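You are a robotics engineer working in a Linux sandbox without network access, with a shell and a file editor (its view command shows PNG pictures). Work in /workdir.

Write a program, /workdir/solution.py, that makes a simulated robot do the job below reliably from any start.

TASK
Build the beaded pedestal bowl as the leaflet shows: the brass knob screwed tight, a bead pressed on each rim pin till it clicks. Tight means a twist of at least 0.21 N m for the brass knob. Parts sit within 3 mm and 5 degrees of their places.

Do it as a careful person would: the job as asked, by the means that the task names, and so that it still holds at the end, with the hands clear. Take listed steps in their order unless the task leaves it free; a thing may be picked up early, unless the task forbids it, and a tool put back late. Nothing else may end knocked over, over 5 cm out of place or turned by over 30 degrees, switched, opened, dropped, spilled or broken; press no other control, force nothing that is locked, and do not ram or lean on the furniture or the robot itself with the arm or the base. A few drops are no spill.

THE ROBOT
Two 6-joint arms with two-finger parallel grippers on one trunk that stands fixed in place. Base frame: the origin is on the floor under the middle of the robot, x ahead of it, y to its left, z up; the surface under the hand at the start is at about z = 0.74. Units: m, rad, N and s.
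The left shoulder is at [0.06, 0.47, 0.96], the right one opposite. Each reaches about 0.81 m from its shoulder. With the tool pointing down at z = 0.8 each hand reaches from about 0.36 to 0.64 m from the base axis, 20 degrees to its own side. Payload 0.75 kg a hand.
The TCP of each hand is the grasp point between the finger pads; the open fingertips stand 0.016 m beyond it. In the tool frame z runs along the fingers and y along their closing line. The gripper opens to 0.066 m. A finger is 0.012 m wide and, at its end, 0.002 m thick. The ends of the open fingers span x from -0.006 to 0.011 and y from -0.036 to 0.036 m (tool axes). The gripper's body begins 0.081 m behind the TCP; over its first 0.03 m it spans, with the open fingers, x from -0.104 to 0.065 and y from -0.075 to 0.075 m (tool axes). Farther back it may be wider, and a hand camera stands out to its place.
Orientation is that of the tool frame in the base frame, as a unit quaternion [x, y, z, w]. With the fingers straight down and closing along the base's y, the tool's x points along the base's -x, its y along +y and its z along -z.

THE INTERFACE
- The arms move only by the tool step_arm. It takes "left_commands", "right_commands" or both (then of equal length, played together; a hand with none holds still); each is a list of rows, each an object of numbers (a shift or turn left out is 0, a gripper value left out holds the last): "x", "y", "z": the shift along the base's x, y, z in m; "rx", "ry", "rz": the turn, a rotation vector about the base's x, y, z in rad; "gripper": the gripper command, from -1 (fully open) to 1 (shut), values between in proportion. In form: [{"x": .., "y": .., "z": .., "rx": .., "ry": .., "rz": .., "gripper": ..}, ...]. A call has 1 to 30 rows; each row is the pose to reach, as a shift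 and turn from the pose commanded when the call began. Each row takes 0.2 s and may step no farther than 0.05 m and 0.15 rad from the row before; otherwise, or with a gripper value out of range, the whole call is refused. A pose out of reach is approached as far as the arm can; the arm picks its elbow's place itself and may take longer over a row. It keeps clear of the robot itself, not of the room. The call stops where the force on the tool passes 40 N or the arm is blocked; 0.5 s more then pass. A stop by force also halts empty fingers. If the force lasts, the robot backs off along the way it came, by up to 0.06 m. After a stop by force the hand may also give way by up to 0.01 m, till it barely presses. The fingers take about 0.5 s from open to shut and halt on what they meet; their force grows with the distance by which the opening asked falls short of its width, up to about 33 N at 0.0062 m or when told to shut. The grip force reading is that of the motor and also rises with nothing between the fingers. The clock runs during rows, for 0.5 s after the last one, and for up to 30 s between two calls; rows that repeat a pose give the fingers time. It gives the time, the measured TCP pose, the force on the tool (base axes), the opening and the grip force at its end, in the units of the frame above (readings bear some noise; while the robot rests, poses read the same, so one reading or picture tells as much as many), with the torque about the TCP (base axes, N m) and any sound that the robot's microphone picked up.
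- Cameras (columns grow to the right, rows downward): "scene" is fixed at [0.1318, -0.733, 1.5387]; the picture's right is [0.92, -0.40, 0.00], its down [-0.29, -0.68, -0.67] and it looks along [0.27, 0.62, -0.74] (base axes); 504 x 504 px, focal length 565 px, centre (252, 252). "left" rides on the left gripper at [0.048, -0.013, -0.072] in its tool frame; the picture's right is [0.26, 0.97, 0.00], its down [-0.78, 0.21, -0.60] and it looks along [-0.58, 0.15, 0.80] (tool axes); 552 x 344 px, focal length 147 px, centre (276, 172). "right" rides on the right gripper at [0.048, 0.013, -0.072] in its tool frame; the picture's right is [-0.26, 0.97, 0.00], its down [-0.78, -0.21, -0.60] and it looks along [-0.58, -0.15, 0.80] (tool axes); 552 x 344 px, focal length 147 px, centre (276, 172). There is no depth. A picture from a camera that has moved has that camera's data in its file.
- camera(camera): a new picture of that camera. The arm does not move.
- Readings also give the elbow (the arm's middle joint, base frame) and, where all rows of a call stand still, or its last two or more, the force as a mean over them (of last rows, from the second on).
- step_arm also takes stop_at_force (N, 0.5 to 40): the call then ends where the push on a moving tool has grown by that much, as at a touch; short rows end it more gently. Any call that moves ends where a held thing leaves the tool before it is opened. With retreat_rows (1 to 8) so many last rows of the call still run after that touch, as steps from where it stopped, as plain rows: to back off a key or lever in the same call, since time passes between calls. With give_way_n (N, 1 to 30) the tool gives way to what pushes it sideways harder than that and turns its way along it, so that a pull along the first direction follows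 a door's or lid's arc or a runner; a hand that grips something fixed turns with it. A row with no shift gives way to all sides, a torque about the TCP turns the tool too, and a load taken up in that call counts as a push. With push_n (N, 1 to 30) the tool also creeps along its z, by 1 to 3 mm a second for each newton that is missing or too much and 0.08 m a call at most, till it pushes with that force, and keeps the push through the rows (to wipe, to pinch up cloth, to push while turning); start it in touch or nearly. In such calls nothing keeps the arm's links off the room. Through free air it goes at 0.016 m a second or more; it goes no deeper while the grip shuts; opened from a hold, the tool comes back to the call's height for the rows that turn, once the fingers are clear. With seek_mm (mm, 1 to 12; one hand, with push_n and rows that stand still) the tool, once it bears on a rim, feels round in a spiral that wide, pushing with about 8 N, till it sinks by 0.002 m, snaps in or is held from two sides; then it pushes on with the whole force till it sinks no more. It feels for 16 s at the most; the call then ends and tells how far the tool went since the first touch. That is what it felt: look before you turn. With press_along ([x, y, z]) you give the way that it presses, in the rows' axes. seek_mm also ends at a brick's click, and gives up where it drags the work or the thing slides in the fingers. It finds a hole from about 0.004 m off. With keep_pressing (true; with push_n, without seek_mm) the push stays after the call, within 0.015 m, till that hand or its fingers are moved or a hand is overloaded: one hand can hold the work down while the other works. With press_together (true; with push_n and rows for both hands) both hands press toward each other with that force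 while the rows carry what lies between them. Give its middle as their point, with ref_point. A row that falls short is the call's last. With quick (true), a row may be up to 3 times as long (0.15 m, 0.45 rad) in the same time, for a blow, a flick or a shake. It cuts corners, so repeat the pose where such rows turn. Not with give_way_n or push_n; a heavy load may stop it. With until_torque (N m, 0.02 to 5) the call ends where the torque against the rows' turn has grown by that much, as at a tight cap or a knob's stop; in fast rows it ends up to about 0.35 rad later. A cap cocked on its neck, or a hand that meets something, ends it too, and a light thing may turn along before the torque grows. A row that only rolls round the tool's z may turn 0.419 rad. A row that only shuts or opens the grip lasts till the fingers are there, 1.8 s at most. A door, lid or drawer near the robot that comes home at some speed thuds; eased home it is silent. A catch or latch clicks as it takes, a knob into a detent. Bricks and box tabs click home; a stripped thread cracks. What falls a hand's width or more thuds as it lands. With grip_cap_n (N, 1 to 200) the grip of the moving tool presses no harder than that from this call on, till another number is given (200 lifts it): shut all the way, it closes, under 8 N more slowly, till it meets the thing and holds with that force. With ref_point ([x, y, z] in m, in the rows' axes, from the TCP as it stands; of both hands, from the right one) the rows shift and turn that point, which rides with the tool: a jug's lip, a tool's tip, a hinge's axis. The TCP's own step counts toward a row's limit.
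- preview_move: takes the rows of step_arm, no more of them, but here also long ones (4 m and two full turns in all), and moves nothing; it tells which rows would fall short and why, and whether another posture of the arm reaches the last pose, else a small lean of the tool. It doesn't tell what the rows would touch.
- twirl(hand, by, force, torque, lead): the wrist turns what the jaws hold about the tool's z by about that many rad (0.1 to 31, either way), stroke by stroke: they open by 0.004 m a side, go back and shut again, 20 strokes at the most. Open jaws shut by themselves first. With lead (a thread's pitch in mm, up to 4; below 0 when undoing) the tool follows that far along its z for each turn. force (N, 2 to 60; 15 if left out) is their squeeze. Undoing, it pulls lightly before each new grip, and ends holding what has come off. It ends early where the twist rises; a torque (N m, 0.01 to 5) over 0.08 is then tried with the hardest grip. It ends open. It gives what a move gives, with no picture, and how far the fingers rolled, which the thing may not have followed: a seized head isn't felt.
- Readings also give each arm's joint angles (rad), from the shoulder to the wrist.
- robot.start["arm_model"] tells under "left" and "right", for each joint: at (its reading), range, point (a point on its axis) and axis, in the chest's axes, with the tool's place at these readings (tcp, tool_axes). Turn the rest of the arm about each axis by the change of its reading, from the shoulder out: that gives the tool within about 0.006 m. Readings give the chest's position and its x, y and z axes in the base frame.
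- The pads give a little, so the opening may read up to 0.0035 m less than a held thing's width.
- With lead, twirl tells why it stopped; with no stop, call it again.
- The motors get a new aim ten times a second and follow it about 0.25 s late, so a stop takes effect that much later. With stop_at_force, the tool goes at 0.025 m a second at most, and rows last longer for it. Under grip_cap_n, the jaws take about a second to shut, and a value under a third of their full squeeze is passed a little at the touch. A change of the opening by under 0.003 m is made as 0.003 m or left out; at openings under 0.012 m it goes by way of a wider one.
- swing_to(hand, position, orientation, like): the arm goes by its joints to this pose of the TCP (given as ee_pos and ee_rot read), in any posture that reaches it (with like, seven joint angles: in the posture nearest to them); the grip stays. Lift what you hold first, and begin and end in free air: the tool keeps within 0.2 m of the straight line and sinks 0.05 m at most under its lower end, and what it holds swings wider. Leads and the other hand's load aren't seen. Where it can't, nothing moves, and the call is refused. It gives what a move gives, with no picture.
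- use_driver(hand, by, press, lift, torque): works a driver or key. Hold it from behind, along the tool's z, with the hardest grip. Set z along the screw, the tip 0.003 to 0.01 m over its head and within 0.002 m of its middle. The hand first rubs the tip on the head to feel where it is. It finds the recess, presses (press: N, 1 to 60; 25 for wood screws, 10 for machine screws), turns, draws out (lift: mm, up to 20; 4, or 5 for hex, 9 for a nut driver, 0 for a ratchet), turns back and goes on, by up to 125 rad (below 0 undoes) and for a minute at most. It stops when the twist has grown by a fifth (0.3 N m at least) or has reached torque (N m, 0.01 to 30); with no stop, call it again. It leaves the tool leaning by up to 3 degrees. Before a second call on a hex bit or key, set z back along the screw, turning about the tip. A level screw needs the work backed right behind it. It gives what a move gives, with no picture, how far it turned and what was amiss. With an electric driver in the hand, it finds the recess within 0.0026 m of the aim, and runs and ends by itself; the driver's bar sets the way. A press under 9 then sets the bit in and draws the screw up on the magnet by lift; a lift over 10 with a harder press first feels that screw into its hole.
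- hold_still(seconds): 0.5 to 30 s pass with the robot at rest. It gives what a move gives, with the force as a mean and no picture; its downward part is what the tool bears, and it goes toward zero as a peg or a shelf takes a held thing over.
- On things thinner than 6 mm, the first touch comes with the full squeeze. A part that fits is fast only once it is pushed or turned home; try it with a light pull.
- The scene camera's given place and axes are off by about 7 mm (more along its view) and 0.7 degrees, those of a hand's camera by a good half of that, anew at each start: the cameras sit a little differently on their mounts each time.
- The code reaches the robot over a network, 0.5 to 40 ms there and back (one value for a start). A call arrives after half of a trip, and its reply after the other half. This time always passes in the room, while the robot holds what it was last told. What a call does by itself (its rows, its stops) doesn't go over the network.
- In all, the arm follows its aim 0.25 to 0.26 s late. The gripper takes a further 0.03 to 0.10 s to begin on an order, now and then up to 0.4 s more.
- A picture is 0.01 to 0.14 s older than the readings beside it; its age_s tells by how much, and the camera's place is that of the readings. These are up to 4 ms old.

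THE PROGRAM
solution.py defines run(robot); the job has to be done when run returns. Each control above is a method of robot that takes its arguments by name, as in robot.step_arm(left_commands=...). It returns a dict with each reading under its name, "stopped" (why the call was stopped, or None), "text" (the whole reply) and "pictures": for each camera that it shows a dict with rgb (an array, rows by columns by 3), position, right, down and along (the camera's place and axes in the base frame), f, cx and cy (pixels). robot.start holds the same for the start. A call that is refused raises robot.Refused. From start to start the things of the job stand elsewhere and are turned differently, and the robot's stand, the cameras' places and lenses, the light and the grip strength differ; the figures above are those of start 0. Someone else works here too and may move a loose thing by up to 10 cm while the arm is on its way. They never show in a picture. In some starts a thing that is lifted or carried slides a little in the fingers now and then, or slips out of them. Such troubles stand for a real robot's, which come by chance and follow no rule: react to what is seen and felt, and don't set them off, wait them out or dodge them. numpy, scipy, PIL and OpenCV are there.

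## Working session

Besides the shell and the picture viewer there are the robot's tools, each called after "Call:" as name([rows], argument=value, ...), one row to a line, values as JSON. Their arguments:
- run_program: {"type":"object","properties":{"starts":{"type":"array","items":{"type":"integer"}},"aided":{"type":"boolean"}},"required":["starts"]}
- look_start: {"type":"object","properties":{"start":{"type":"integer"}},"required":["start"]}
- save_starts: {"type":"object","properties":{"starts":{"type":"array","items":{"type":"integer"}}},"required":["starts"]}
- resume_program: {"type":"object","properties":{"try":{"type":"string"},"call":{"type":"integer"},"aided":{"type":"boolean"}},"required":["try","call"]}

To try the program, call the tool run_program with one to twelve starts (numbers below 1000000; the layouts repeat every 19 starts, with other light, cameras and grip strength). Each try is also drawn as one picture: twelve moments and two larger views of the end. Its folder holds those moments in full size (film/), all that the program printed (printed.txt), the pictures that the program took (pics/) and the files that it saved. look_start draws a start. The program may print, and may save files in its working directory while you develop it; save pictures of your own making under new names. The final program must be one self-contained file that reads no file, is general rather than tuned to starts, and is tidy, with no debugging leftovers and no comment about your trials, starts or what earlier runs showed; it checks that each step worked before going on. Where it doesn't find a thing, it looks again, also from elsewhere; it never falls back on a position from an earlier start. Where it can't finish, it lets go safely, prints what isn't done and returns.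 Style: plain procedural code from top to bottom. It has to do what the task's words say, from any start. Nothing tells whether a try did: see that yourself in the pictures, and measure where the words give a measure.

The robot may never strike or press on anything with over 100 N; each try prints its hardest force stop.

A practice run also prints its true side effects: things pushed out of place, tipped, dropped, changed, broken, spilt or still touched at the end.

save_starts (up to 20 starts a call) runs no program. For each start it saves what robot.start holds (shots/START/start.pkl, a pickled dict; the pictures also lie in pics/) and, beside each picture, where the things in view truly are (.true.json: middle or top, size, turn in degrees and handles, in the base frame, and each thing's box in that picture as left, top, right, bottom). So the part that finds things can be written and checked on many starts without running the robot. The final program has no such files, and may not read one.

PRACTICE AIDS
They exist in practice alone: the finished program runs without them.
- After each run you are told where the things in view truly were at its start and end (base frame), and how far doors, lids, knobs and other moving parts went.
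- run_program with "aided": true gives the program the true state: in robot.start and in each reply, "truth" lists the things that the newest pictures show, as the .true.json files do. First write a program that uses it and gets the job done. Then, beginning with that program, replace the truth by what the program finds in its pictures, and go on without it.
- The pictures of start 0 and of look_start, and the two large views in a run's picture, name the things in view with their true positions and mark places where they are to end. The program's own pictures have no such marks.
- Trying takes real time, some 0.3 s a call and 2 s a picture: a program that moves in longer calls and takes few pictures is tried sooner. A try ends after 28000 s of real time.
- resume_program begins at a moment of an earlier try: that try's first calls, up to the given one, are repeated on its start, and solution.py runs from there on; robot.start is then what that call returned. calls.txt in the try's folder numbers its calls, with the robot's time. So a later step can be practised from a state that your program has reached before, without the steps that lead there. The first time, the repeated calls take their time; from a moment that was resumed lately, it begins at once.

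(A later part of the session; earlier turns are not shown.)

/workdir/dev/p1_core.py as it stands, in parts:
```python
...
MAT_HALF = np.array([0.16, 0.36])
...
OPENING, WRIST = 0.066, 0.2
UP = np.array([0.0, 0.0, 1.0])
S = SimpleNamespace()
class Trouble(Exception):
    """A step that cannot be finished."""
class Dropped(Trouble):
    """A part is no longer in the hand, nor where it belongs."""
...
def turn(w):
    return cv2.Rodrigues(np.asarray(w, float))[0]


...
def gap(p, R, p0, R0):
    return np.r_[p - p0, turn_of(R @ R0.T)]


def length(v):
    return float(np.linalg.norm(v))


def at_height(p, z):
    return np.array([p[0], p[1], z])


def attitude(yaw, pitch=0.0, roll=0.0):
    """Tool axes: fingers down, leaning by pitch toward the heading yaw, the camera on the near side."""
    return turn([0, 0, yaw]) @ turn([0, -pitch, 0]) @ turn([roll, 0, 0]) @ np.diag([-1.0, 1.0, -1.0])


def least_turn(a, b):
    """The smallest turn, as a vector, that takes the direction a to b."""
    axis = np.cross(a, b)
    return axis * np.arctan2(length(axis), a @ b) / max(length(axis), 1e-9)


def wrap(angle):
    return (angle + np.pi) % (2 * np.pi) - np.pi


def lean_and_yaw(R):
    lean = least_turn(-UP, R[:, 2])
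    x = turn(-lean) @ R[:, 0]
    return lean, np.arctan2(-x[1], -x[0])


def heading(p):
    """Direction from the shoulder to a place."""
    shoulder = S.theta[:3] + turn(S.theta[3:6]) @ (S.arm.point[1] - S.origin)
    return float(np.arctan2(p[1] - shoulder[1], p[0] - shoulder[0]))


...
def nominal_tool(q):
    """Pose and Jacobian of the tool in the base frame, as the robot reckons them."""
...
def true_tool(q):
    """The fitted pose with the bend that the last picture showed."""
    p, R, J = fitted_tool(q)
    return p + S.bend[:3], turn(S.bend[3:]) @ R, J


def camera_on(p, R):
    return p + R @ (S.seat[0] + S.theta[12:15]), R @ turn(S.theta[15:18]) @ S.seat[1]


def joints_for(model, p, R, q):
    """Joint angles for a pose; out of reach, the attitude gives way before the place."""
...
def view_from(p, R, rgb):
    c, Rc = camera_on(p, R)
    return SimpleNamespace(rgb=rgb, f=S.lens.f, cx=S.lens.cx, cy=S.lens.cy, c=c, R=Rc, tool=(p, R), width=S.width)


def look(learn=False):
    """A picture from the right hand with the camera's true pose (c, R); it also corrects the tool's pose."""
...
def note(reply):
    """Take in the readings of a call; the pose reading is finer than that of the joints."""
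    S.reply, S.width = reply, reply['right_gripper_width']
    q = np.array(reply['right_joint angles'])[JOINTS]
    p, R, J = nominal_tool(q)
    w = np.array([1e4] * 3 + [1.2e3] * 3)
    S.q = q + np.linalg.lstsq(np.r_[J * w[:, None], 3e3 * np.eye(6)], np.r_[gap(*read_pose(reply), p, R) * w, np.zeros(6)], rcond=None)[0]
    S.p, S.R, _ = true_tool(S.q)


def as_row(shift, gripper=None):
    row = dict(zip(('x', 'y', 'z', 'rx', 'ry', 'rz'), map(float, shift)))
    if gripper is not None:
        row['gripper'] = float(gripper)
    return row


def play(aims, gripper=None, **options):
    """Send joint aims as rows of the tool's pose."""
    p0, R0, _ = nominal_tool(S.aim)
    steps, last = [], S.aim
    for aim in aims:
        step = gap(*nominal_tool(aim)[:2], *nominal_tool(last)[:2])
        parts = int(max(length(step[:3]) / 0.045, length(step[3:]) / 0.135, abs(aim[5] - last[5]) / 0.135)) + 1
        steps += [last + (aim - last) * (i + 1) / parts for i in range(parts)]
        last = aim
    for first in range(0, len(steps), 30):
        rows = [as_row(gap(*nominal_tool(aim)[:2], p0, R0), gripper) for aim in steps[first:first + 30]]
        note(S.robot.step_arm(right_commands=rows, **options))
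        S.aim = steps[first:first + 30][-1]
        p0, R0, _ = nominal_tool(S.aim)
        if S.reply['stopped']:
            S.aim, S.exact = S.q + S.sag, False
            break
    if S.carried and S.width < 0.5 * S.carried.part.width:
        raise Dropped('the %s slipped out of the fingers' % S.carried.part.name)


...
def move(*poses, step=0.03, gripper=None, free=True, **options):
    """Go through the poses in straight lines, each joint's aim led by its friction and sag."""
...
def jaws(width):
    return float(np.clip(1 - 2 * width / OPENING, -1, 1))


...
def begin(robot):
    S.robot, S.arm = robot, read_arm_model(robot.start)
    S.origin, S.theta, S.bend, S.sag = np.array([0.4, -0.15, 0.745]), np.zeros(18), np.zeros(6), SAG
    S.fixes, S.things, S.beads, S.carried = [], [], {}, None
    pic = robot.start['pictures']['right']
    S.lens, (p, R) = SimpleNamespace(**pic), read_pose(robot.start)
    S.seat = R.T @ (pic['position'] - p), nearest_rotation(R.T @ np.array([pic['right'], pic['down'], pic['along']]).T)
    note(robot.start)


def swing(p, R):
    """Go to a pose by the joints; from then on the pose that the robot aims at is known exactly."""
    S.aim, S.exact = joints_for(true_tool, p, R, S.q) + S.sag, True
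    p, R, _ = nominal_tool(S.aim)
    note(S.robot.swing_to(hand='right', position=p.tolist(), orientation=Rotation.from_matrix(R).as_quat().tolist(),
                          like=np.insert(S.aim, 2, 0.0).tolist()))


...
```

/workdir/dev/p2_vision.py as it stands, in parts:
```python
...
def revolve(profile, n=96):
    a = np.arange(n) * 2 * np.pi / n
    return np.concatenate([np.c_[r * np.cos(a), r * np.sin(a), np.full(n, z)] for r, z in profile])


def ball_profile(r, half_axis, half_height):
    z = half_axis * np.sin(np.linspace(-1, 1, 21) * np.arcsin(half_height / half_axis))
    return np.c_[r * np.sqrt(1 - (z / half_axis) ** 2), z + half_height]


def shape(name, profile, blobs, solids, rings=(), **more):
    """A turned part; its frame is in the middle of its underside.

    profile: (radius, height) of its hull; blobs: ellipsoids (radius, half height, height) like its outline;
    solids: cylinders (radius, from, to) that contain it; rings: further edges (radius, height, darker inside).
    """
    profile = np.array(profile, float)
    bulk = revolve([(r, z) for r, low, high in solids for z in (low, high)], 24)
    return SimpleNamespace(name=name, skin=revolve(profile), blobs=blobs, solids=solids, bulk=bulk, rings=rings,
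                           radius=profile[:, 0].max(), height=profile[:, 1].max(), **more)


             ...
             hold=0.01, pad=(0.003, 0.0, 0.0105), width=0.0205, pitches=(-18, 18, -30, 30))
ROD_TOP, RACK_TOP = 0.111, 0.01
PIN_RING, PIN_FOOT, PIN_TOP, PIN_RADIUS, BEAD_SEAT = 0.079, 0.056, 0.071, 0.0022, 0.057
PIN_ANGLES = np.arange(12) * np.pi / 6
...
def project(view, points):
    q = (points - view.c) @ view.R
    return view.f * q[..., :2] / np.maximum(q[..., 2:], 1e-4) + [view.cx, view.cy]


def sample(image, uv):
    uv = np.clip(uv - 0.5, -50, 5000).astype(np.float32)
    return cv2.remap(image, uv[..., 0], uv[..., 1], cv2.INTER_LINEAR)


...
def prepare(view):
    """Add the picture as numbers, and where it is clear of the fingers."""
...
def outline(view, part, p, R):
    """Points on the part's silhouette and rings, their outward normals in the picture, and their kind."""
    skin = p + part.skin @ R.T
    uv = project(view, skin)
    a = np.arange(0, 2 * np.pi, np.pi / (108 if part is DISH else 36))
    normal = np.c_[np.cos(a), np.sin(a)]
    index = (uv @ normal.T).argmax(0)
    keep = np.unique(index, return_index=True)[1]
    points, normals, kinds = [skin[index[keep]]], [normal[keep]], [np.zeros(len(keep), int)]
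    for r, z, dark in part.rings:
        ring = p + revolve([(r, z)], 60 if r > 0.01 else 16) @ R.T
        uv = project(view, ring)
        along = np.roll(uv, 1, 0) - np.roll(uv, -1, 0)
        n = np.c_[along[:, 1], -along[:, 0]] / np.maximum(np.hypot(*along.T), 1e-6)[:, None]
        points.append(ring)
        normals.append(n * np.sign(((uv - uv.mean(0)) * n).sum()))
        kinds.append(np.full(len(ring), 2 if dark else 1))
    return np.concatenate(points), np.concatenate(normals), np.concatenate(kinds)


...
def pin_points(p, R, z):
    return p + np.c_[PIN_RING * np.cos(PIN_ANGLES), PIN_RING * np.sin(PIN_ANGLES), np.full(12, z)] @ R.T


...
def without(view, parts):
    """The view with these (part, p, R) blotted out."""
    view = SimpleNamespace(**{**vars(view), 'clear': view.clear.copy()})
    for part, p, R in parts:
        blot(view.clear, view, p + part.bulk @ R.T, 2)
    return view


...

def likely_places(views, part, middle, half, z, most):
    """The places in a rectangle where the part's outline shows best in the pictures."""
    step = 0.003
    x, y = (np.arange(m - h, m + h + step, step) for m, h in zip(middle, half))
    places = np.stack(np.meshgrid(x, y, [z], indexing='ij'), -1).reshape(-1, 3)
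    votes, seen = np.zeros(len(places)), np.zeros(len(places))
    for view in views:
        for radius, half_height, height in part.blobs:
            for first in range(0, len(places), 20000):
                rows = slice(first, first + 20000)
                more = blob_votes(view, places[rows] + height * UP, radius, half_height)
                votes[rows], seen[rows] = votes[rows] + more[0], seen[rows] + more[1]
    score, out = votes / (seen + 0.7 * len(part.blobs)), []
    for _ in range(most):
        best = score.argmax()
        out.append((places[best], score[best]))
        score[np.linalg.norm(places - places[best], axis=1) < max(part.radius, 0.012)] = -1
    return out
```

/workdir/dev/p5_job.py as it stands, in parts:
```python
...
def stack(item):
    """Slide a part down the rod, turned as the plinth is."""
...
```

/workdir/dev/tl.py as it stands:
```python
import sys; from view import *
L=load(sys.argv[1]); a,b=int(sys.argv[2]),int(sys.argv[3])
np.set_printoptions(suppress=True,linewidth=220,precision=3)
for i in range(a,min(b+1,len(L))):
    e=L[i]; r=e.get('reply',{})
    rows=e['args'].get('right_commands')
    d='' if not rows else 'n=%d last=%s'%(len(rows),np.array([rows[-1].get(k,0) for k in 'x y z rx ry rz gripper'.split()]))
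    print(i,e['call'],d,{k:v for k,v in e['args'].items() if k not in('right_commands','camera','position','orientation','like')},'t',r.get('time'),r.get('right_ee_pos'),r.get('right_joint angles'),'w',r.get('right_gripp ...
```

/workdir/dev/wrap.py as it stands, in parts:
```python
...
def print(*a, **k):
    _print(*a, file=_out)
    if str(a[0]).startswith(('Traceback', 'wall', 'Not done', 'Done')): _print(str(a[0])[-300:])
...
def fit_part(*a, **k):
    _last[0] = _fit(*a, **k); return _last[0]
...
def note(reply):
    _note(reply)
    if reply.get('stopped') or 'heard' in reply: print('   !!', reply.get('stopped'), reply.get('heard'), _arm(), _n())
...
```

View /workdir/pics/a.png

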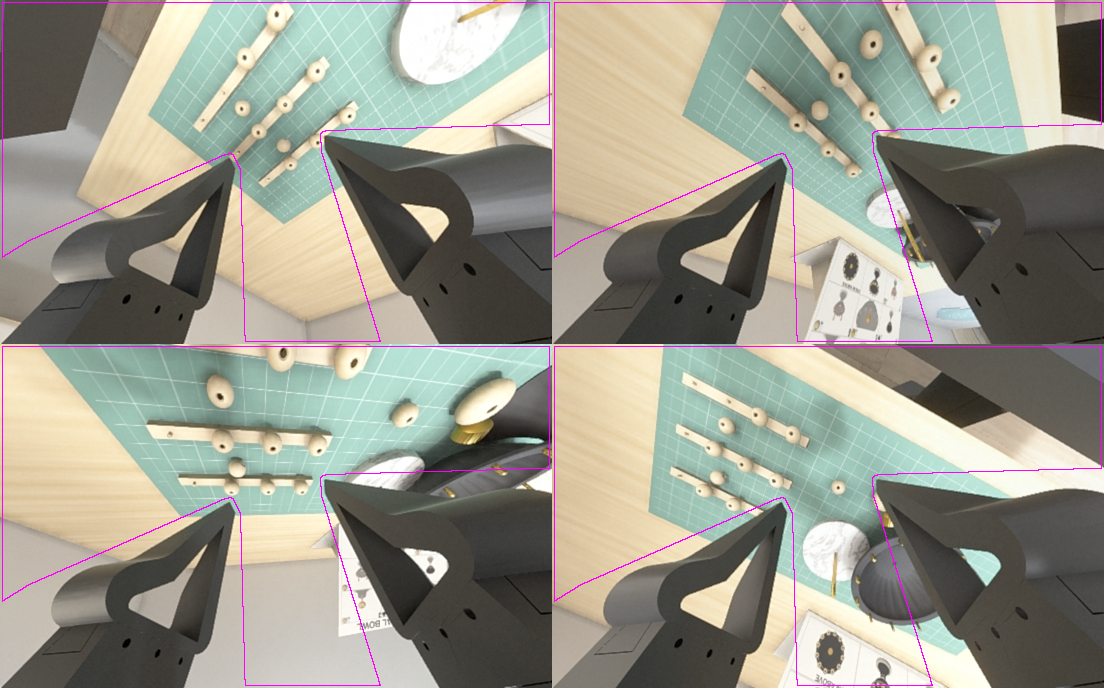

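```bash
cd /workdir/dev; mkdir -p bak031; cp p[1-5]_*.py wrap.py bak031/; python - <<'E'
def sub(s,a,b,n=1):
    assert s.count(a)>=1,(a,s.count(a)); return s.replace(a,b)
# ---- core
s=open('p1_core.py').read()
s=sub(s,'''    if S.carried and S.width < 0.5 * S.carried.part.width:
        raise Dropped('the %s slipped out of the fingers' % S.carried.part.name)
''','''    check_load()
''')
s=sub(s,'''def as_row(''','''def check_load():
    if S.carried and S.width < 0.5 * S.carried.part.width:
        raise Dropped('the %s slipped out of the fingers' % S.carried.part.name)


def as_row(''')
s=sub(s,'''    S.reply, S.width = reply, reply['right_gripper_width']
''','''    S.reply, S.width = reply, reply['right_gripper_width']
    S.clicks += 'snap' in str(reply.get('heard'))
''')
s=sub(s,"S.fixes, S.things, S.beads, S.carried = [], [], {}, None","S.fixes, S.things, S.beads, S.lost, S.carried, S.clicks = [], [], {}, [], None, 0")
s=sub(s,'''    S.aim, S.exact = joints_for(true_tool, p, R, S.q) + S.sag, True
    p, R, _ = nominal_tool(S.aim)
    note(S.robot.swing_to(hand='right', position=p.tolist(), orientation=Rotation.from_matrix(R).as_quat().tolist(),
                          like=np.insert(S.aim, 2, 0.0).tolist()))
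''','''    aim = joints_for(true_tool, p, R, S.q) + S.sag
    p, R, _ = nominal_tool(aim)
    try:
        note(S.robot.swing_to(hand='right', position=p.tolist(), orientation=Rotation.from_matrix(R).as_quat().tolist(),
                              like=np.insert(aim, 2, 0.0).tolist()))
    except S.robot.Refused:
        return
    S.aim, S.exact = (S.q + S.sag, False) if S.reply['stopped'] else (aim, True)
    check_load()
''')
s=sub(s,'''    note(robot.start)
''','''    note(robot.start)
    S.aim, S.exact = S.q + S.sag, False
''')
open('p1_core.py','w').write(s)

# ---- vision
s=open('p2_vision.py').read()
a=s.index('def shape('); b=s.index('ROD_TOP, RACK_TOP')
s=s[:a]+'''def shape(name, profile, blobs, solids, rings=(), tilts=(0,), **more):
    """A turned part; its frame is in the middle of its underside.

    profile: (radius, height) of its hull; blobs: ellipsoids (radius, half height, height) like its outline;
    solids: tubes (inner and outer radius, from, to) that contain it; tilts: the ways that it may lie, in degrees;
    rings: further edges (radius, height, facing up or down, darker inside).
    hold: the height where it is gripped; pad: where that lies in the tool's frame; width: the jaws' reading;
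    pitches: leans of the tool for a grip; hole: the height of its hole's mouth; seat: its height in the bowl.
    """
    profile = np.array(profile, float)
    bulk = revolve([(r, z) for _, r, low, high in solids for z in (low, high)], 24)
    return SimpleNamespace(name=name, skin=revolve(profile), blobs=blobs, solids=solids, bulk=bulk, rings=rings, tilts=tilts,
                           radius=profile[:, 0].max(), height=profile[:, 1].max(), **more)


RACK = shape('rack', [(0.008, 0.01)], [], [(0.0, 0.009, 0.0, 0.01)], hold=0.0)
PLINTH = shape('plinth', [(0.06, 0.001), (0.06, 0.0175)], [(0.06, 0.001, 0.0175), (0.06, 0.001, 0.001)],
               [(0.0, 0.06, 0.0, 0.018), (0.0, 0.004, 0.018, 0.111)], hold=0.009, seat=0.0)
FOOT = shape('foot', [(0.049, 0.0), (0.049, 0.002), (0.022, 0.052)], [(0.049, 0.001, 0.001), (0.022, 0.001, 0.052)],
             [(0.0, 0.049, 0.0, 0.008), (0.0, 0.042, 0.0, 0.017), (0.0, 0.033, 0.0, 0.028), (0.0, 0.026, 0.0, 0.052)],
             [(0.0037, 0.052, 1, False)],
             hold=0.045, pad=(0.002, 0.0, 0.011), width=0.045, pitches=(0, 15, -15, 30, -30), hole=0.049, seat=0.018)
COLLAR = shape('collar', ball_profile(0.02, 0.0135, 0.013), [(0.02, 0.0135, 0.013)], [(0.0, 0.02, 0.0, 0.026)],
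               [(0.0037, 0.0255, 1, True)],
               hold=0.013, pad=(0.002, 0.0, 0.008), width=0.0378, pitches=(0, 15, -15, 30, -30), hole=0.0, seat=0.07)
DISH = shape('dish', [(0.0851, 0.0518), (0.0848, 0.0564)], [(0.085, 0.002, 0.054), (0.0735, 0.001, 0.056)],
             [(0.0, 0.052, 0.0, 0.005), (0.036, 0.052, 0.005, 0.015), (0.048, 0.068, 0.015, 0.035), (0.062, 0.078, 0.035, 0.05),
              (0.069, 0.086, 0.05, 0.072)],
             [(0.0735, 0.0558, 1, False), (0.0035, 0.0042, 1, False)], hold=0.055, width=0.0066, hole=0.0, seat=0.0955)
KNOB = shape('knob', [(0.014, 0.0), (0.014, 0.015), (0.012, 0.0175), (0.007, 0.0195), (0.001, 0.02)], [(0.0145, 0.0145, 0.009)],
             [(0.0, 0.014, 0.0, 0.02)], [(0.0033, 0.0, -1, True)], (0, 90, 180),
             hold=0.011, pad=(0.002, 0.0, 0.01), width=0.0268, pitches=(0,), hole=0.0, seat=0.1)
BEAD = shape('bead', ball_profile(0.011, 0.011, 0.01), [(0.011, 0.011, 0.01)], [(0.0, 0.011, 0.0, 0.02)],
             [(0.0027, 0.019, 1, True), (0.0027, 0.001, -1, True)], (0, 30, 60, 90),
             hold=0.01, pad=(0.003, 0.0, 0.0097), width=0.0205, pitches=(-18, 18, -30, 30))
'''+s[b:]
s=sub(s,"ROD_TOP, RACK_TOP = 0.111, 0.01","TABLE, ROD_TOP, DISH_FLOOR = -0.006, 0.111, 0.005")
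s=sub(s,'''    for r, z, dark in part.rings:
''','''    for r, z, facing, dark in part.rings:
        sight = view.c - p - z * R[:, 2]
        if facing * sight @ R[:, 2] < 0.35 * length(sight):
            continue
''')
s=sub(s,'''def likely_places(views, part, middle, half, z, most):
    """The places in a rectangle where the part's outline shows best in the pictures."""
    step = 0.003
    x, y = (np.arange(m - h, m + h + step, step) for m, h in zip(middle, half))
    places = np.stack(np.meshgrid(x, y, [z], indexing='ij'), -1).reshape(-1, 3)
''','''def ground(points):
    """The height of the mat or the table under points."""
    return np.where((abs(points[..., :2]) < MAT_HALF).all(-1), 0.0, TABLE)


def likely_places(views, part, middle, half, lift, most):
    """The places in a rectangle, so far over the ground, where the part's outline shows best in the pictures."""
    step = 0.003
    x, y = (np.arange(m - h, m + h + step, step) for m, h in zip(middle, half))
    places = np.stack(np.meshgrid(x, y, [lift], indexing='ij'), -1).reshape(-1, 3)
    places[:, 2] += ground(places)
''')
open('p2_vision.py','w').write(s)
E
cat > p3_plan.py <<'E'


# ---------------------------------------------------------------- planning

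def lattice(x, y, z, step=0.015):
    return np.stack(np.meshgrid(*(np.linspace(a, b, int((b - a) / step) + 2) for a, b in (x, y, z))), -1).reshape(-1, 3)


HAND = np.concatenate([lattice((-0.022, 0.022), (-0.075, 0.075), (-0.107, -0.081)), lattice((0.03, 0.065), (-0.005, 0.035), (-0.1, -0.068)),
                       lattice((-0.13, -0.04), (-0.038, 0.038), (-0.152, -0.103)), lattice((-0.04, 0.04), (-0.04, 0.04), (-0.24, -0.107), 0.025)])
JAW = np.concatenate([lattice((x - half, x + half), (0.0, thick), (z, z))[::2] for z, x, half, thick in (
    (0.016, 0.003, 0.0055, 0.003), (0.008, 0.003, 0.007, 0.005), (0.0, 0.002, 0.009, 0.009), (-0.01, 0.001, 0.012, 0.013), (-0.02, 0.0, 0.015, 0.018),
    (-0.035, 0.0, 0.021, 0.025), (-0.052, 0.0, 0.027, 0.031), (-0.066, 0.0, 0.025, 0.031))])
LIFT = 0.025                                    # a thing is lifted straight up so far
TURNING_PITCHES = np.radians(np.arange(-35, 46, 10))


def thing(part, p, R=np.eye(3)):
    S.things.append(SimpleNamespace(part=part, p=p, R=R, placed=False))
    return S.things[-1]


def centre(item):
    """The point of its axis where a thing is gripped."""
    return item.p + item.part.hold * item.R[:, 2]


def tilt(part, up):
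    """How far a part is from upright, by its axis' upward share. A bead has no top or bottom."""
    return np.arccos(np.clip(abs(up) if part is BEAD else up, -1, 1))


def room_at(points, but=()):
    """How far each point is from the nearest thing."""
    tubes = [(*(centre(t) + (low - t.part.hold) * UP), high - low, inner or -1.0, outer)
             for t in S.things if not any(t is b for b in but) for inner, outer, low, high in t.part.solids]
    if not tubes:
        return np.ones(len(points))
    x, y, z, height, inner, outer = np.array(tubes).T
    px, py, pz = points.T[..., None]
    off = np.hypot(px - x, py - y)
    return np.maximum(np.maximum(off - outer, inner - off), np.maximum(pz - z - height, z - pz)).min(1)


def clearance(poses, width, but=()):
    """The least distance of the hand from the things on the table, and of its body from the table, over some poses."""
    hand = np.concatenate([HAND] + [(JAW + [0, width / 2, 0]) * [1, side, 1] for side in (-1, 1)])
    return min(min(room_at(p + hand @ R.T, but).min(), (p + HAND @ R.T)[:, 2].min() - 0.005) for p, R in poses)


def strain(p, R):
    """How awkward a pose is for the arm: 0 at ease, 1 and more out of reach."""
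    toward = heading(p - WRIST * R[:, 2])
    q = joints_for(true_tool, p, R, np.array([toward, 0.3, 1.5, 0.0, 1.2, wrap(toward - lean_and_yaw(R)[1])]))
    if length(gap(p, R, *true_tool(q)[:2])) > 0.001:
        return 2.0
    return max(0.0, (q[1] - 0.9) / 0.27, (1.0 - q[2]) / 0.65, (q[2] - 2.3) / 0.5, (abs(q[3]) - 0.5) / 0.8,
               (0.7 - q[4]) / 0.45, (q[4] - 1.8) / 0.3, (abs(wrap(q[5])) - 2.6) / 0.35)


def backed(p, R, z):
    """The pose drawn back along the fingers, by 0.15 m at most, and on straight up to a height."""
    back = np.clip((p[2] - z) / R[2, 2], 0.0, 0.15)
    return at_height(p - back * R[:, 2], max(z, p[2])), R


def way_in(p, R):
    """Poses on the way between a pose and the height of travel."""
    return [backed(p, R, z) for z in np.arange(p[2], max(p[2], 0.2) + 0.01, 0.02)]


def cheapest(choices, width, but=(), least_room=0.002):
    """Of (cost, p, R), the pose that is best by its cost, the arm's ease and the room round the hand; or None."""
    best, least = None, np.inf
    for cost, p, R in sorted(choices, key=lambda choice: choice[0]):
        if cost > least:
            break
        effort = strain(p, R)
        if effort < 1 and cost + effort < least and strain(*way_in(p, R)[-1]) < 1.5:
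            room = clearance(way_in(p, R) + way_in(p + LIFT * UP, R), width, but)
            cost += effort + 60 * max(0.015 - room, 0.0)
            if room > least_room and cost < least:
                best, least = (p, R), cost
    return best


def safe_height():
    """Where the TCP passes over everything, with what it holds."""
    top = max([ROD_TOP] + [t.p[2] + t.part.solids[-1][3] for t in S.things if t is not S.carried])
    return top + 0.02 + (max(S.p[2] - held()[0][2], 0.025) if S.carried else 0.016)


def travel(p, R, opening=None):
    """Draw back, cross above everything and come in along the fingers. The jaws change only once the hand is clear."""
    z = safe_height()
    for _ in range(2):
        if S.p[2] < z - 0.01:
            move(*[backed(S.p, S.R, height) for height in np.linspace(S.p[2], z, 1 + int((z - S.p[2]) / 0.055 + 1))[1:]])
    if not S.exact:
        swing(S.p + 0.01 * UP, S.R)
    down = [backed(p, R, height) for height in np.linspace(z, p[2], int(max(z - p[2], 0.0) / 0.055) + 2)]
    move(*down, gripper=None if opening is None else jaws(opening))


def held():
    """The pose of what the hand holds."""
    return S.p + S.R @ S.held[0], S.R @ S.held[1]


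def tool_for(p, R, height=0.0):
    """The tool's pose, near the attitude R, that sets the held part upright with that height of its axis at p."""
    R = turn(least_turn(R @ S.held[1][:, 2], UP)) @ R
    return p - height * UP - R @ S.held[0], R


def opening_for(part):
    return 0.03 if part is DISH else min(part.width + 0.016, OPENING)


def grip_pose(item, R):
    """The TCP's place for a grip with this attitude."""
    if item.part is DISH:
        inward = R[:, 2] - item.R[:, 2] * (R[:, 2] @ item.R[:, 2])
        return centre(item) - 0.0785 * inward / length(inward) + 0.012 * R[:, 2]
    return centre(item) - R @ item.part.pad


def working_grips(item):
    """Attitudes, with their costs, from which the part can go straight on. The dish is taken by its wall, between two pins."""
    part, toward = item.part, heading(item.p)
    if tilt(part, item.R[2, 2]) > 0.4:
        return []
    if part is DISH:
        choices = [(abs(wrap(side - toward)) + 0.2 * (hand < 0) + 8 * (lean - 0.576), attitude(side - hand * np.pi / 2, 0.0, hand * lean))
                   for side in PIN_ANGLES + np.pi / 12 + yaw_of(item.R) for hand in (1, -1) for lean in (0.576, 0.72)]
    else:
        liked = {'bead': -2.4, 'knob': 2.4}.get(part.name, 0.0)
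        choices = [(0.2 * abs(off - liked) + 0.6 * rank, attitude(toward + off, np.radians(pitch)))
                   for rank, pitch in enumerate(part.pitches) for off in np.radians(np.arange(-165, 166, 15))]
    if part in (FOOT, COLLAR, DISH):
        choices = [(cost, R) for cost, R in choices if strain(grip_pose(item, R) - item.p + at_height(S.plinth.p, ROD_TOP + 0.01), R) < 0.9]
    return [(cost, turn(least_turn(UP, item.R[:, 2])) @ R) for cost, R in choices]


def turning_grips(item):
    """Attitudes for moving a small part to a free spot; each costs by how far from upright the part would be there."""
    axis, ups = item.R[:, 2], np.array([attitude(0.0, pitch)[2] for pitch in TURNING_PITCHES])
    choices = [(pitch, attitude(np.arctan2(axis[1], axis[0]) + yaw, pitch)) for yaw in np.arange(24) * np.pi / 12 for pitch in TURNING_PITCHES]
    return [(4 * tilt(item.part, ups @ R.T @ axis).min() + 0.5 * abs(pitch), R) for pitch, R in choices
            if item.part is BEAD or item.part in (KNOB, COLLAR) and abs(R[:, 1] @ axis) < 0.15]


def plan_grip(item, grips):
    """The best of these attitudes that is within reach and clear of the other things, or None."""
    but = [item] + [t for t in S.things if t.part is RACK and item.p[2] > 0.7 * RACK.height]
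    best = cheapest([(cost, grip_pose(item, R), R) for cost, R in grips], opening_for(item.part), but)
    return best and best[1]


def plan_rest():
    """A pose that puts the load down on a free spot of the mat, as near upright as the hand can bring it; or None."""
    part, spots = S.carried.part, lattice((-0.11, 0.11), (-0.3, 0.3), (0.005, 0.005), 0.02)[::2]
    room = np.minimum(*(room_at(spots + z * UP, [S.carried]) for z in (0.0, 0.15))) - part.radius
    merit = np.minimum(room, 0.08) - 0.05 * np.linalg.norm(spots - [-0.07, -0.05, 0.0], axis=1)
    choices = []
    for spot in spots[np.argsort(-merit)[:9:4]]:
        for R in (turn(yaw * UP) @ S.R @ turn([0, by, 0]) for yaw in np.arange(8) * np.pi / 4 for by in np.radians(np.arange(-90, 91, 5))):
            body = (S.held[0] + part.bulk @ S.held[1].T if part is DISH else S.held[0] + part.skin @ S.held[1].T) @ R.T
            if R[2, 2] < -0.65:
                choices.append((4 * tilt(part, (R @ S.held[1])[2, 2]), at_height(spot - body.mean(0), -body[:, 2].min()), R))
    return cheapest(choices, opening_for(part), [S.carried])
E
cat > p4_find.py <<'E'


# ---------------------------------------------------------------- finding

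def convincing(fit, least=0.6):
    return fit.outline > least and not np.fmax(fit.ring, fit.pins) < 0.5 and fit.count >= 10 and abs(fit.swell) < 0.7


def best_fit(fits):
    return max(fits, key=lambda fit: fit.count)


def yaw_of(R):
    return float(np.arctan2(R[1, 0], R[0, 0]))


def loose(part):
    return [t for t in S.things if t.part is part and not t.placed]


def forget(item):
    """A thing is not where it was thought to be; the search for it will begin there."""
    S.things = [t for t in S.things if t is not item]
    S.lost.append(item)


def take_stock(views):
    """Find the parts as they are laid out: standing on the mat, the beads in rows on their racks."""
    for part in (PLINTH, FOOT, COLLAR, DISH, KNOB, BEAD):
        lift, most = (RACK.height, 12) if part is BEAD else (0.0, 1)
        turns = np.arange(-2, 2) * np.pi / 24 if part is DISH else [0.0]
        spread = [0.004, 0.004, 0.002, 1e-4, 1e-4, 0.05 if part is DISH else 1e-4]
        fits = [best_fit(fit_part(views, part, p, turn(a * UP), spread) for a in turns)
                for p, score in likely_places(views, part, (0.0, 0.0), MAT_HALF + 0.05, lift, most + 3) if score > 0.25]
        for fit in sorted(filter(convincing, fits), key=lambda fit: -fit.outline):
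            if len(loose(part)) < most and all(length((fit.p - t.p)[:2]) > 0.8 * (part.radius + t.part.radius) for t in S.things):
                thing(part, at_height(fit.p, ground(fit.p) + lift), fit.R)
    pegs = [at_height(t.p, 0.0) for t in loose(BEAD)]
    for p in pegs if len(pegs) > 1 else []:
        along = sorted((other - p for other in pegs), key=length)[1]
        for share in (-0.4, -0.13, 0.13, 0.4):
            thing(RACK, p + share * along)


def confirm(item, view):
    """Is the thing where it is thought to be? A loose thing's place is brought up to date."""
    fit = fit_part([view], item.part, item.p, item.R, [0.003, 0.003, 0.0002, 1e-4, 1e-4, 0.02 if item.part is DISH else 1e-4])
    if item.placed:
        return fit.outline > 0.55 and fit.count >= 15 and abs(fit.swell) < 0.7 and length(fit.p - item.p) < 0.004
    if convincing(fit, 0.55):
        item.p, item.R = at_height(fit.p, item.p[2]), fit.R
    return convincing(fit, 0.55)


def views_round(p, distance):
    """Pictures of a place from up to three sides, the fingers about so far from it, with what is in the way blotted out."""
    taken = []
    for _ in range(3):
        choices = []
        for yaw in heading(p) + np.arange(-5, 6) * np.pi / 6:
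            alike = max([np.cos(2 * (yaw - other)) for other in taken], default=0.0)
            for pitch, more in ((0.3, 0.0), (0.3, 0.06), (0.0, 0.06), (0.6, 0.06), (0.1, 0.13), (0.6, 0.13)):
                R = attitude(yaw, pitch)
                tcp = p - (distance + more) * R[:, 2]
                if room_at(np.linspace(p + 0.012 * UP, camera_on(tcp, R)[0], 25)[3:]).min() > 0:
                    choices.append((1.5 * max(alike + 0.5, 0.0) + 10 * more + abs(pitch - 0.3), tcp, R))
        pose = cheapest(choices, OPENING, least_room=0.012)
        if pose is None:
            return
        taken.append(lean_and_yaw(pose[1])[1])
        travel(*pose, OPENING)
        view = look(learn=True)
        yield without(view, [(t.part, t.p, t.R) for t in S.things if t.part is not RACK and not holds(t, p) and
                             length(centre(t) - view.c) < length(p - view.c)])


def holds(item, p):
    """Is the place inside the dish, of which this thing is the dish itself or its stand?"""
    return any(t.part is DISH and length((p - t.p)[:2]) < 0.06 and p[2] > t.p[2] and length((item.p - t.p)[:2]) < 0.01 and item.p[2] <= t.p[2]
               for t in S.things)


def fit_any_way(views, part, p):
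    """Fit a part near a place on the ground, whichever way it lies there."""
    fits = []
    for lean in np.radians(part.tilts):
        sides = np.arange(-2, 2) * np.pi / 24 if part is DISH else np.arange(12 if np.sin(lean) > 0.1 else 1) * np.pi / 6
        for R in (turn(side * UP) @ turn([0, lean, 0]) for side in sides):
            start = at_height(p - part.hold * R[:, 2], p[2] - (part.bulk if part is DISH else part.skin).dot(R[2]).min())
            fits.append(fit_part(views, part, start, R, [0.004, 0.004, 0.004, 0.1, 0.1, 0.2], reaches=(7, 5, 3, 2, 2)))
    return best_fit(fits)


def search(part):
    """Look for a part round the place where it was lost, then in the dish, then all over the table within reach."""
    near = next((at_height(t.p, 0.0) for t in reversed(S.lost) if t.part is part), np.zeros(3))
    spots = sorted(lattice((-0.1, 0.15), (-0.46, 0.26), (0.0, 0.0), 0.25)[::2], key=lambda spot: length(spot - near))
    bowls = [t.p + DISH_FLOOR * UP for t in S.things if t.part is DISH and part.radius < 0.03]
    tried = []
    for spot in [near] + bowls + spots + [near]:
        views = list(views_round(spot, 0.05 if spot[2] else 0.14))
        lifts = [spot[2]] if spot[2] else [0.0, RACK.height] if part is BEAD else [0.0]
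        places = [found for lift in lifts for found in likely_places(views, part, spot[:2], [0.04 if spot[2] else 0.16] * 2, lift, 16)]
        places = [p for p, score in sorted(places, key=lambda found: -found[1]) if score > 0.2 and is_free(part, p)]
        for p in [p for p in places if all(length(p - other) > 0.01 for other in tried)][:2]:
            tried.append(p)
            close = list(views_round(p + part.hold * UP, 0.03 + part.radius))
            fit = fit_any_way(close, part, p) if close else None
            if fit and convincing(fit) and is_free(part, fit.p + part.hold * (fit.R[:, 2] - UP)):
                return thing(part, fit.p, turn([np.pi * (part is BEAD and fit.R[2, 2] < 0), 0, 0]) @ fit.R)
    raise Trouble('the %s was not found' % part.name)


def is_free(part, p):
    """Could the part stand here without being inside a known thing?"""
    return room_at(p[None] + min(part.hold, 0.012) * UP)[0] > (0.4 * part.radius if part.radius > 0.03 else 0.004)


def find(part):
    """A loose part of this kind, the one farthest from the plinth."""
    return max(loose(part), key=lambda t: length(t.p - S.plinth.p)) if loose(part) else search(part)


def see_held(view):
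    """Measure how the part sits in the hand; it may have slid or tipped."""
    part, (p, R) = S.carried.part, held()
    if part is DISH:
        tips = [turn(S.R @ [x, y, 0.0]) for x in (0.0, -0.07, 0.07, -0.14, 0.14) for y in (0.0, -0.05, 0.05)]
        fit = best_fit(fit_part([view], part, S.p + T @ (p - S.p), T @ R, [0.003] * 3 + [0.05] * 3) for T in tips)
    else:
        lean = [0.01 if part is KNOB else 0.04] * 2 + [1e-4]
        fit = fit_part([view], part, p, R, [0.0015, 0.0005, 0.0012] + lean, S.R)
        if length(fit.p - p) > 0.0008 or not convincing(fit, 0.8):
            tips = [turn(a * S.R[:, 1]) for a in ((0.0, -0.3, 0.3) if part is BEAD else (0.0,))]
            fits = [fit_part([view], part, p + part.hold * (R - T @ R)[:, 2] - down * UP, T @ R, [0.002, 0.0005, 0.003] + lean, S.R)
                    for down in (0.0, 0.003, 0.006, 0.01) for T in tips]
            fit = max([fit] + fits, key=lambda fit: fit.count - 15 * abs(fit.swell - 0.08))
    if fit.outline > 0.5 and fit.count >= 15 and abs(fit.swell) < 0.7:
        S.held = S.R.T @ (fit.p - S.p), S.R.T @ fit.R


def marker():
    """The part by which the bowl's place is measured."""
    return S.dish or S.plinth


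def shift_stack(p, R):
    marker().p, marker().R = p, R
    for t in S.things:
        if t.placed:
            t.p = at_height(p, t.p[2])
    for k, bead in S.beads.items():
        bead.p = pin_points(S.dish.p, S.dish.R, BEAD_SEAT)[k]


def past_load(view):
    """The view without what the hand holds and what stands on the marker."""
    p, R = view.tool
    load = [(S.carried.part, p + R @ S.held[0], R @ S.held[1])] if S.carried else []
    return without(view, load + [(t.part, t.p, t.R) for t in S.things if t.placed and t.part is not BEAD and t.p[2] > marker().p[2]])


def see_stack(view):
    """Measure where the bowl stands. False where the view does not show it there."""
    part, p, R, view = marker().part, marker().p, marker().R, past_load(view)
    if part is DISH:
        fits = (fit_part([view], part, p, turn(np.radians(a) * UP) @ R, [0.003, 0.003, 0.0005, 0.003, 0.003, 0.03], beads=S.beads)
                for a in (0, 3, -3, 6, -6, 9, -9, 12, -12))
        fit = next((fit for fit in fits if fit.pins > 0.6 and not fit.outline < 0.5 and fit.count >= 30), None)
    else:
        fit = fit_part([view], part, p, R, [0.003, 0.003, 0.0001, 1e-4, 1e-4, 1e-4])
        fit = fit if fit.outline > 0.6 and fit.count >= 20 else None
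    if fit and (part is DISH or length(fit.p - p) > 0.001):
        shift_stack(at_height(fit.p, part.seat), turn(yaw_of(fit.R) * UP))
    return fit is not None


def vantages(R):
    """Places over the table from which the camera sees the bowl past the fingers and their load, the best first."""
    rim, out = marker().p + marker().part.skin @ marker().R.T, []
    for x, y in np.mgrid[-0.16:0.17:0.04, -0.16:0.17:0.04].reshape(2, -1).T:
        p = at_height(marker().p + [x, y, 0.0], safe_height())
        view = past_load(prepare(view_from(p, R, S.lens.rgb)))
        seen = sample(view.clear, project(view, rim)[None]).mean()
        effort = strain(p, R) if seen > 0.2 else 1.0
        if effort < 0.9:
            out.append((effort - 2 * seen + 4 * np.hypot(x, y) + length(p - S.p), p))
    return [p for _, p in sorted(out, key=lambda choice: choice[0])]


def check_stack(R):
    """Make sure of the bowl's place before a part is brought to it; if it has been moved, find it in the same pictures."""
    views = []
    for attempt in range(6):
        side = turn((0.0, 0.0, 0.0, 0.6, -0.6, 1.2)[attempt] * UP) @ R
        for p in vantages(side)[attempt % 3 * 2:][:1]:
            travel(p, side)
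            view = look(learn=S.carried.part is BEAD)
            see_held(view)
            views.append(past_load(view))
            if see_stack(view):
                return
            p0, R0 = marker().p, marker().R
            for place, _ in likely_places(views[-3:], marker().part, p0[:2], (0.12, 0.12), p0[2], 2):
                shift_stack(place, R0)
                if see_stack(view):
                    return
            shift_stack(p0, R0)
    raise Trouble('the bowl is not where it was')
E
```

```text
(no output)
```

```bash
cd /workdir/dev; python - <<'E'
import re,glob,numpy as np
D=[]
for f in sorted(glob.glob('/workdir/runs/031_*/trace.txt')):
    for m in re.finditer(r'None snap tcp \[(.*?)\] w (\S+) F \[(.*?)\]',open(f).read()):
        D.append((float(m.group(1).split()[2]),float(m.group(3).split(',')[2]),float(m.group(2))))
D=np.array(D)
for lo,hi in ((0,10),(10,15),(15,20),(20,25),(25,35)):
    d=D[(D[:,1]>=lo)&(D[:,1]<hi)]; print(lo,hi,len(d),'end z',np.round(np.percentile(d[:,0]-16,[0,10,50,90,100]),1))
E
grep -B6 -A3 -m2 "None snap" ../runs/031_start13/trace.txt | cut -c1-170 | tail -10;  python tl.py 031_start13 262 275 | cut -c1-250
```

```text
0 10 5 end z [170.2 170.9 172.2 172.7 172.8]
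10 15 21 end z [171.  171.2 171.9 172.2 172.7]
15 20 37 end z [169.1 171.1 171.8 172.5 172.9]
20 25 15 end z [170.4 171.  171.7 172.1 172.2]
25 35 6 end z [171.9 171.9 172.1 172.4 172.4]
see_stack False yaw -12.7 p [48.7  0.4 95.5] tilt [0. 0.] sw 0.00 out nan ring nan pins nan n 0 #275
settle miss [ 0.1 -0.3  1.3] step [ 2.5  1.4 -1. ] tcp [ 50.3  73.2 188. ] w 20.4 F [2.8, 2.2, 1.6]  #277
thread_on True hole [ -0.5  -0.8 -11.4] tcp [ 50.1  72.8 175.3] w 20.4 F [-0.4, -1.9, 2.6]  #278
let_go tcp [ 49.8  72.9 175.1] w 36.5 F [1.3, -0.5, 1.4]  #279
see_stack True yaw -0.6 p [48.7 -0.2 95.3] tilt [-0.  -0.1] sw -0.10 out 0.91 ring 1.00 pins 1.00 n 87 #283
settle miss [ 0.5  0.7 10.8] step [19.4 -1.   1.2] tcp [ 46.4  80.2 200.2] w 0.0 F [-6.8, -6.7, -1.3]  #285
   !! None snap tcp [ 46.4  79.6 188.6] w 0.0 F [-1.2, -2.5, 7.9]  #288
press_bead pin 3 t 498 #289
CHECKPOINT bead3 call 289
plan_grip bead lean [18.  1.] yaw -86 #289
262 camera  {} t None None None w None F None   
263 step_arm n=6 last=[-0.001 -0.001 -0.    -0.003  0.004  0.007  0.   ] {} t 459.7 [0.381, -0.4506, 0.771] [-0.093, 0.398, 0.0, 2.155, 0.379, 0.726, 0.831] w 0.036 F [-2.1, 0.1, 1.8]   
264 step_arm n=6 last=[ 0.006 -0.001  0.009 -0.005 -0.032 -0.001  0.   ] {} t 461.4 [0.3835, -0.4505, 0.7735] [-0.091, 0.389, 0.0, 2.157, 0.382, 0.719, 0.826] w 0.036 F [1.8, 0.5, -3.7]   
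265 step_arm n=6 last=[ 0.    -0.001 -0.    -0.003 -0.001  0.003  0.   ] {} t 463.1 [0.3834, -0.4511, 0.7737] [-0.091, 0.389, 0.0, 2.157, 0.377, 0.717, 0.831] w 0.036 F [5.6, -0.7, -3.3]   
266 step_arm n=1 last=[0. 0. 0. 0. 0. 0. 1.] {} t 464.1 [0.3834, -0.4511, 0.7738] [-0.091, 0.387, 0.0, 2.157, 0.377, 0.717, 0.831] w 0.0204 F [2.2, 0.2, 0.3]   
267 step_arm n=3 last=[ 0.004 -0.     0.028  0.007  0.    -0.009  0.   ] {} t 465.2 [0.3832, -0.4511, 0.7987] [-0.094, 0.319, 0.0, 2.149, 0.351, 0.796, 0.867] w 0.0204 F [-0.2, 0.1, -4.4]   
268 camera  {} t None None None w None F None   
269 step_arm n=6 last=[ 0.011 -0.047  0.16  -0.009  0.001 -0.009  0.   ] {} t 467.7 [0.3999, -0.4965, 0.9569] [-0.216, 0.07, 0.0, 1.861, 0.243, 1.339, 0.946] w 0.0204 F [1.1, 0.5, -3.4]   
270 step_arm n=13 last=[ 0.05   0.36  -0.003  0.082  0.003 -0.262  0.   ] {} t 470.9 [0.4496, -0.1413, 0.9594] [0.607, 0.412, 0.0, 1.367, 0.265, 1.171, 2.021] w 0.0204 F [-7.8, -5.8, -2.3]   
271 camera  {} t None None None w None F None   
272 step_arm n=4 last=[-0.001  0.072 -0.013 -0.001 -0.    -0.003  0.   ] {} t 472.4 [0.4503, -0.0691, 0.9485] [0.723, 0.583, 0.0, 1.121, 0.232, 1.213, 2.164] w 0.0204 F [-1.6, -0.9, 1.6]   
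273 camera  {} t None None None w None F None   
274 step_arm n=3 last=[ 0.001  0.001 -0.012 -0.007 -0.008  0.003  0.   ] {} t 473.5 [0.4531, -0.0684, 0.9386] [0.723, 0.593, 0.0, 1.134, 0.227, 1.18, 2.162] w 0.0204 F [1.9, -0.3, 2.6]   
275 camera  {} t None None None w None F None   
```

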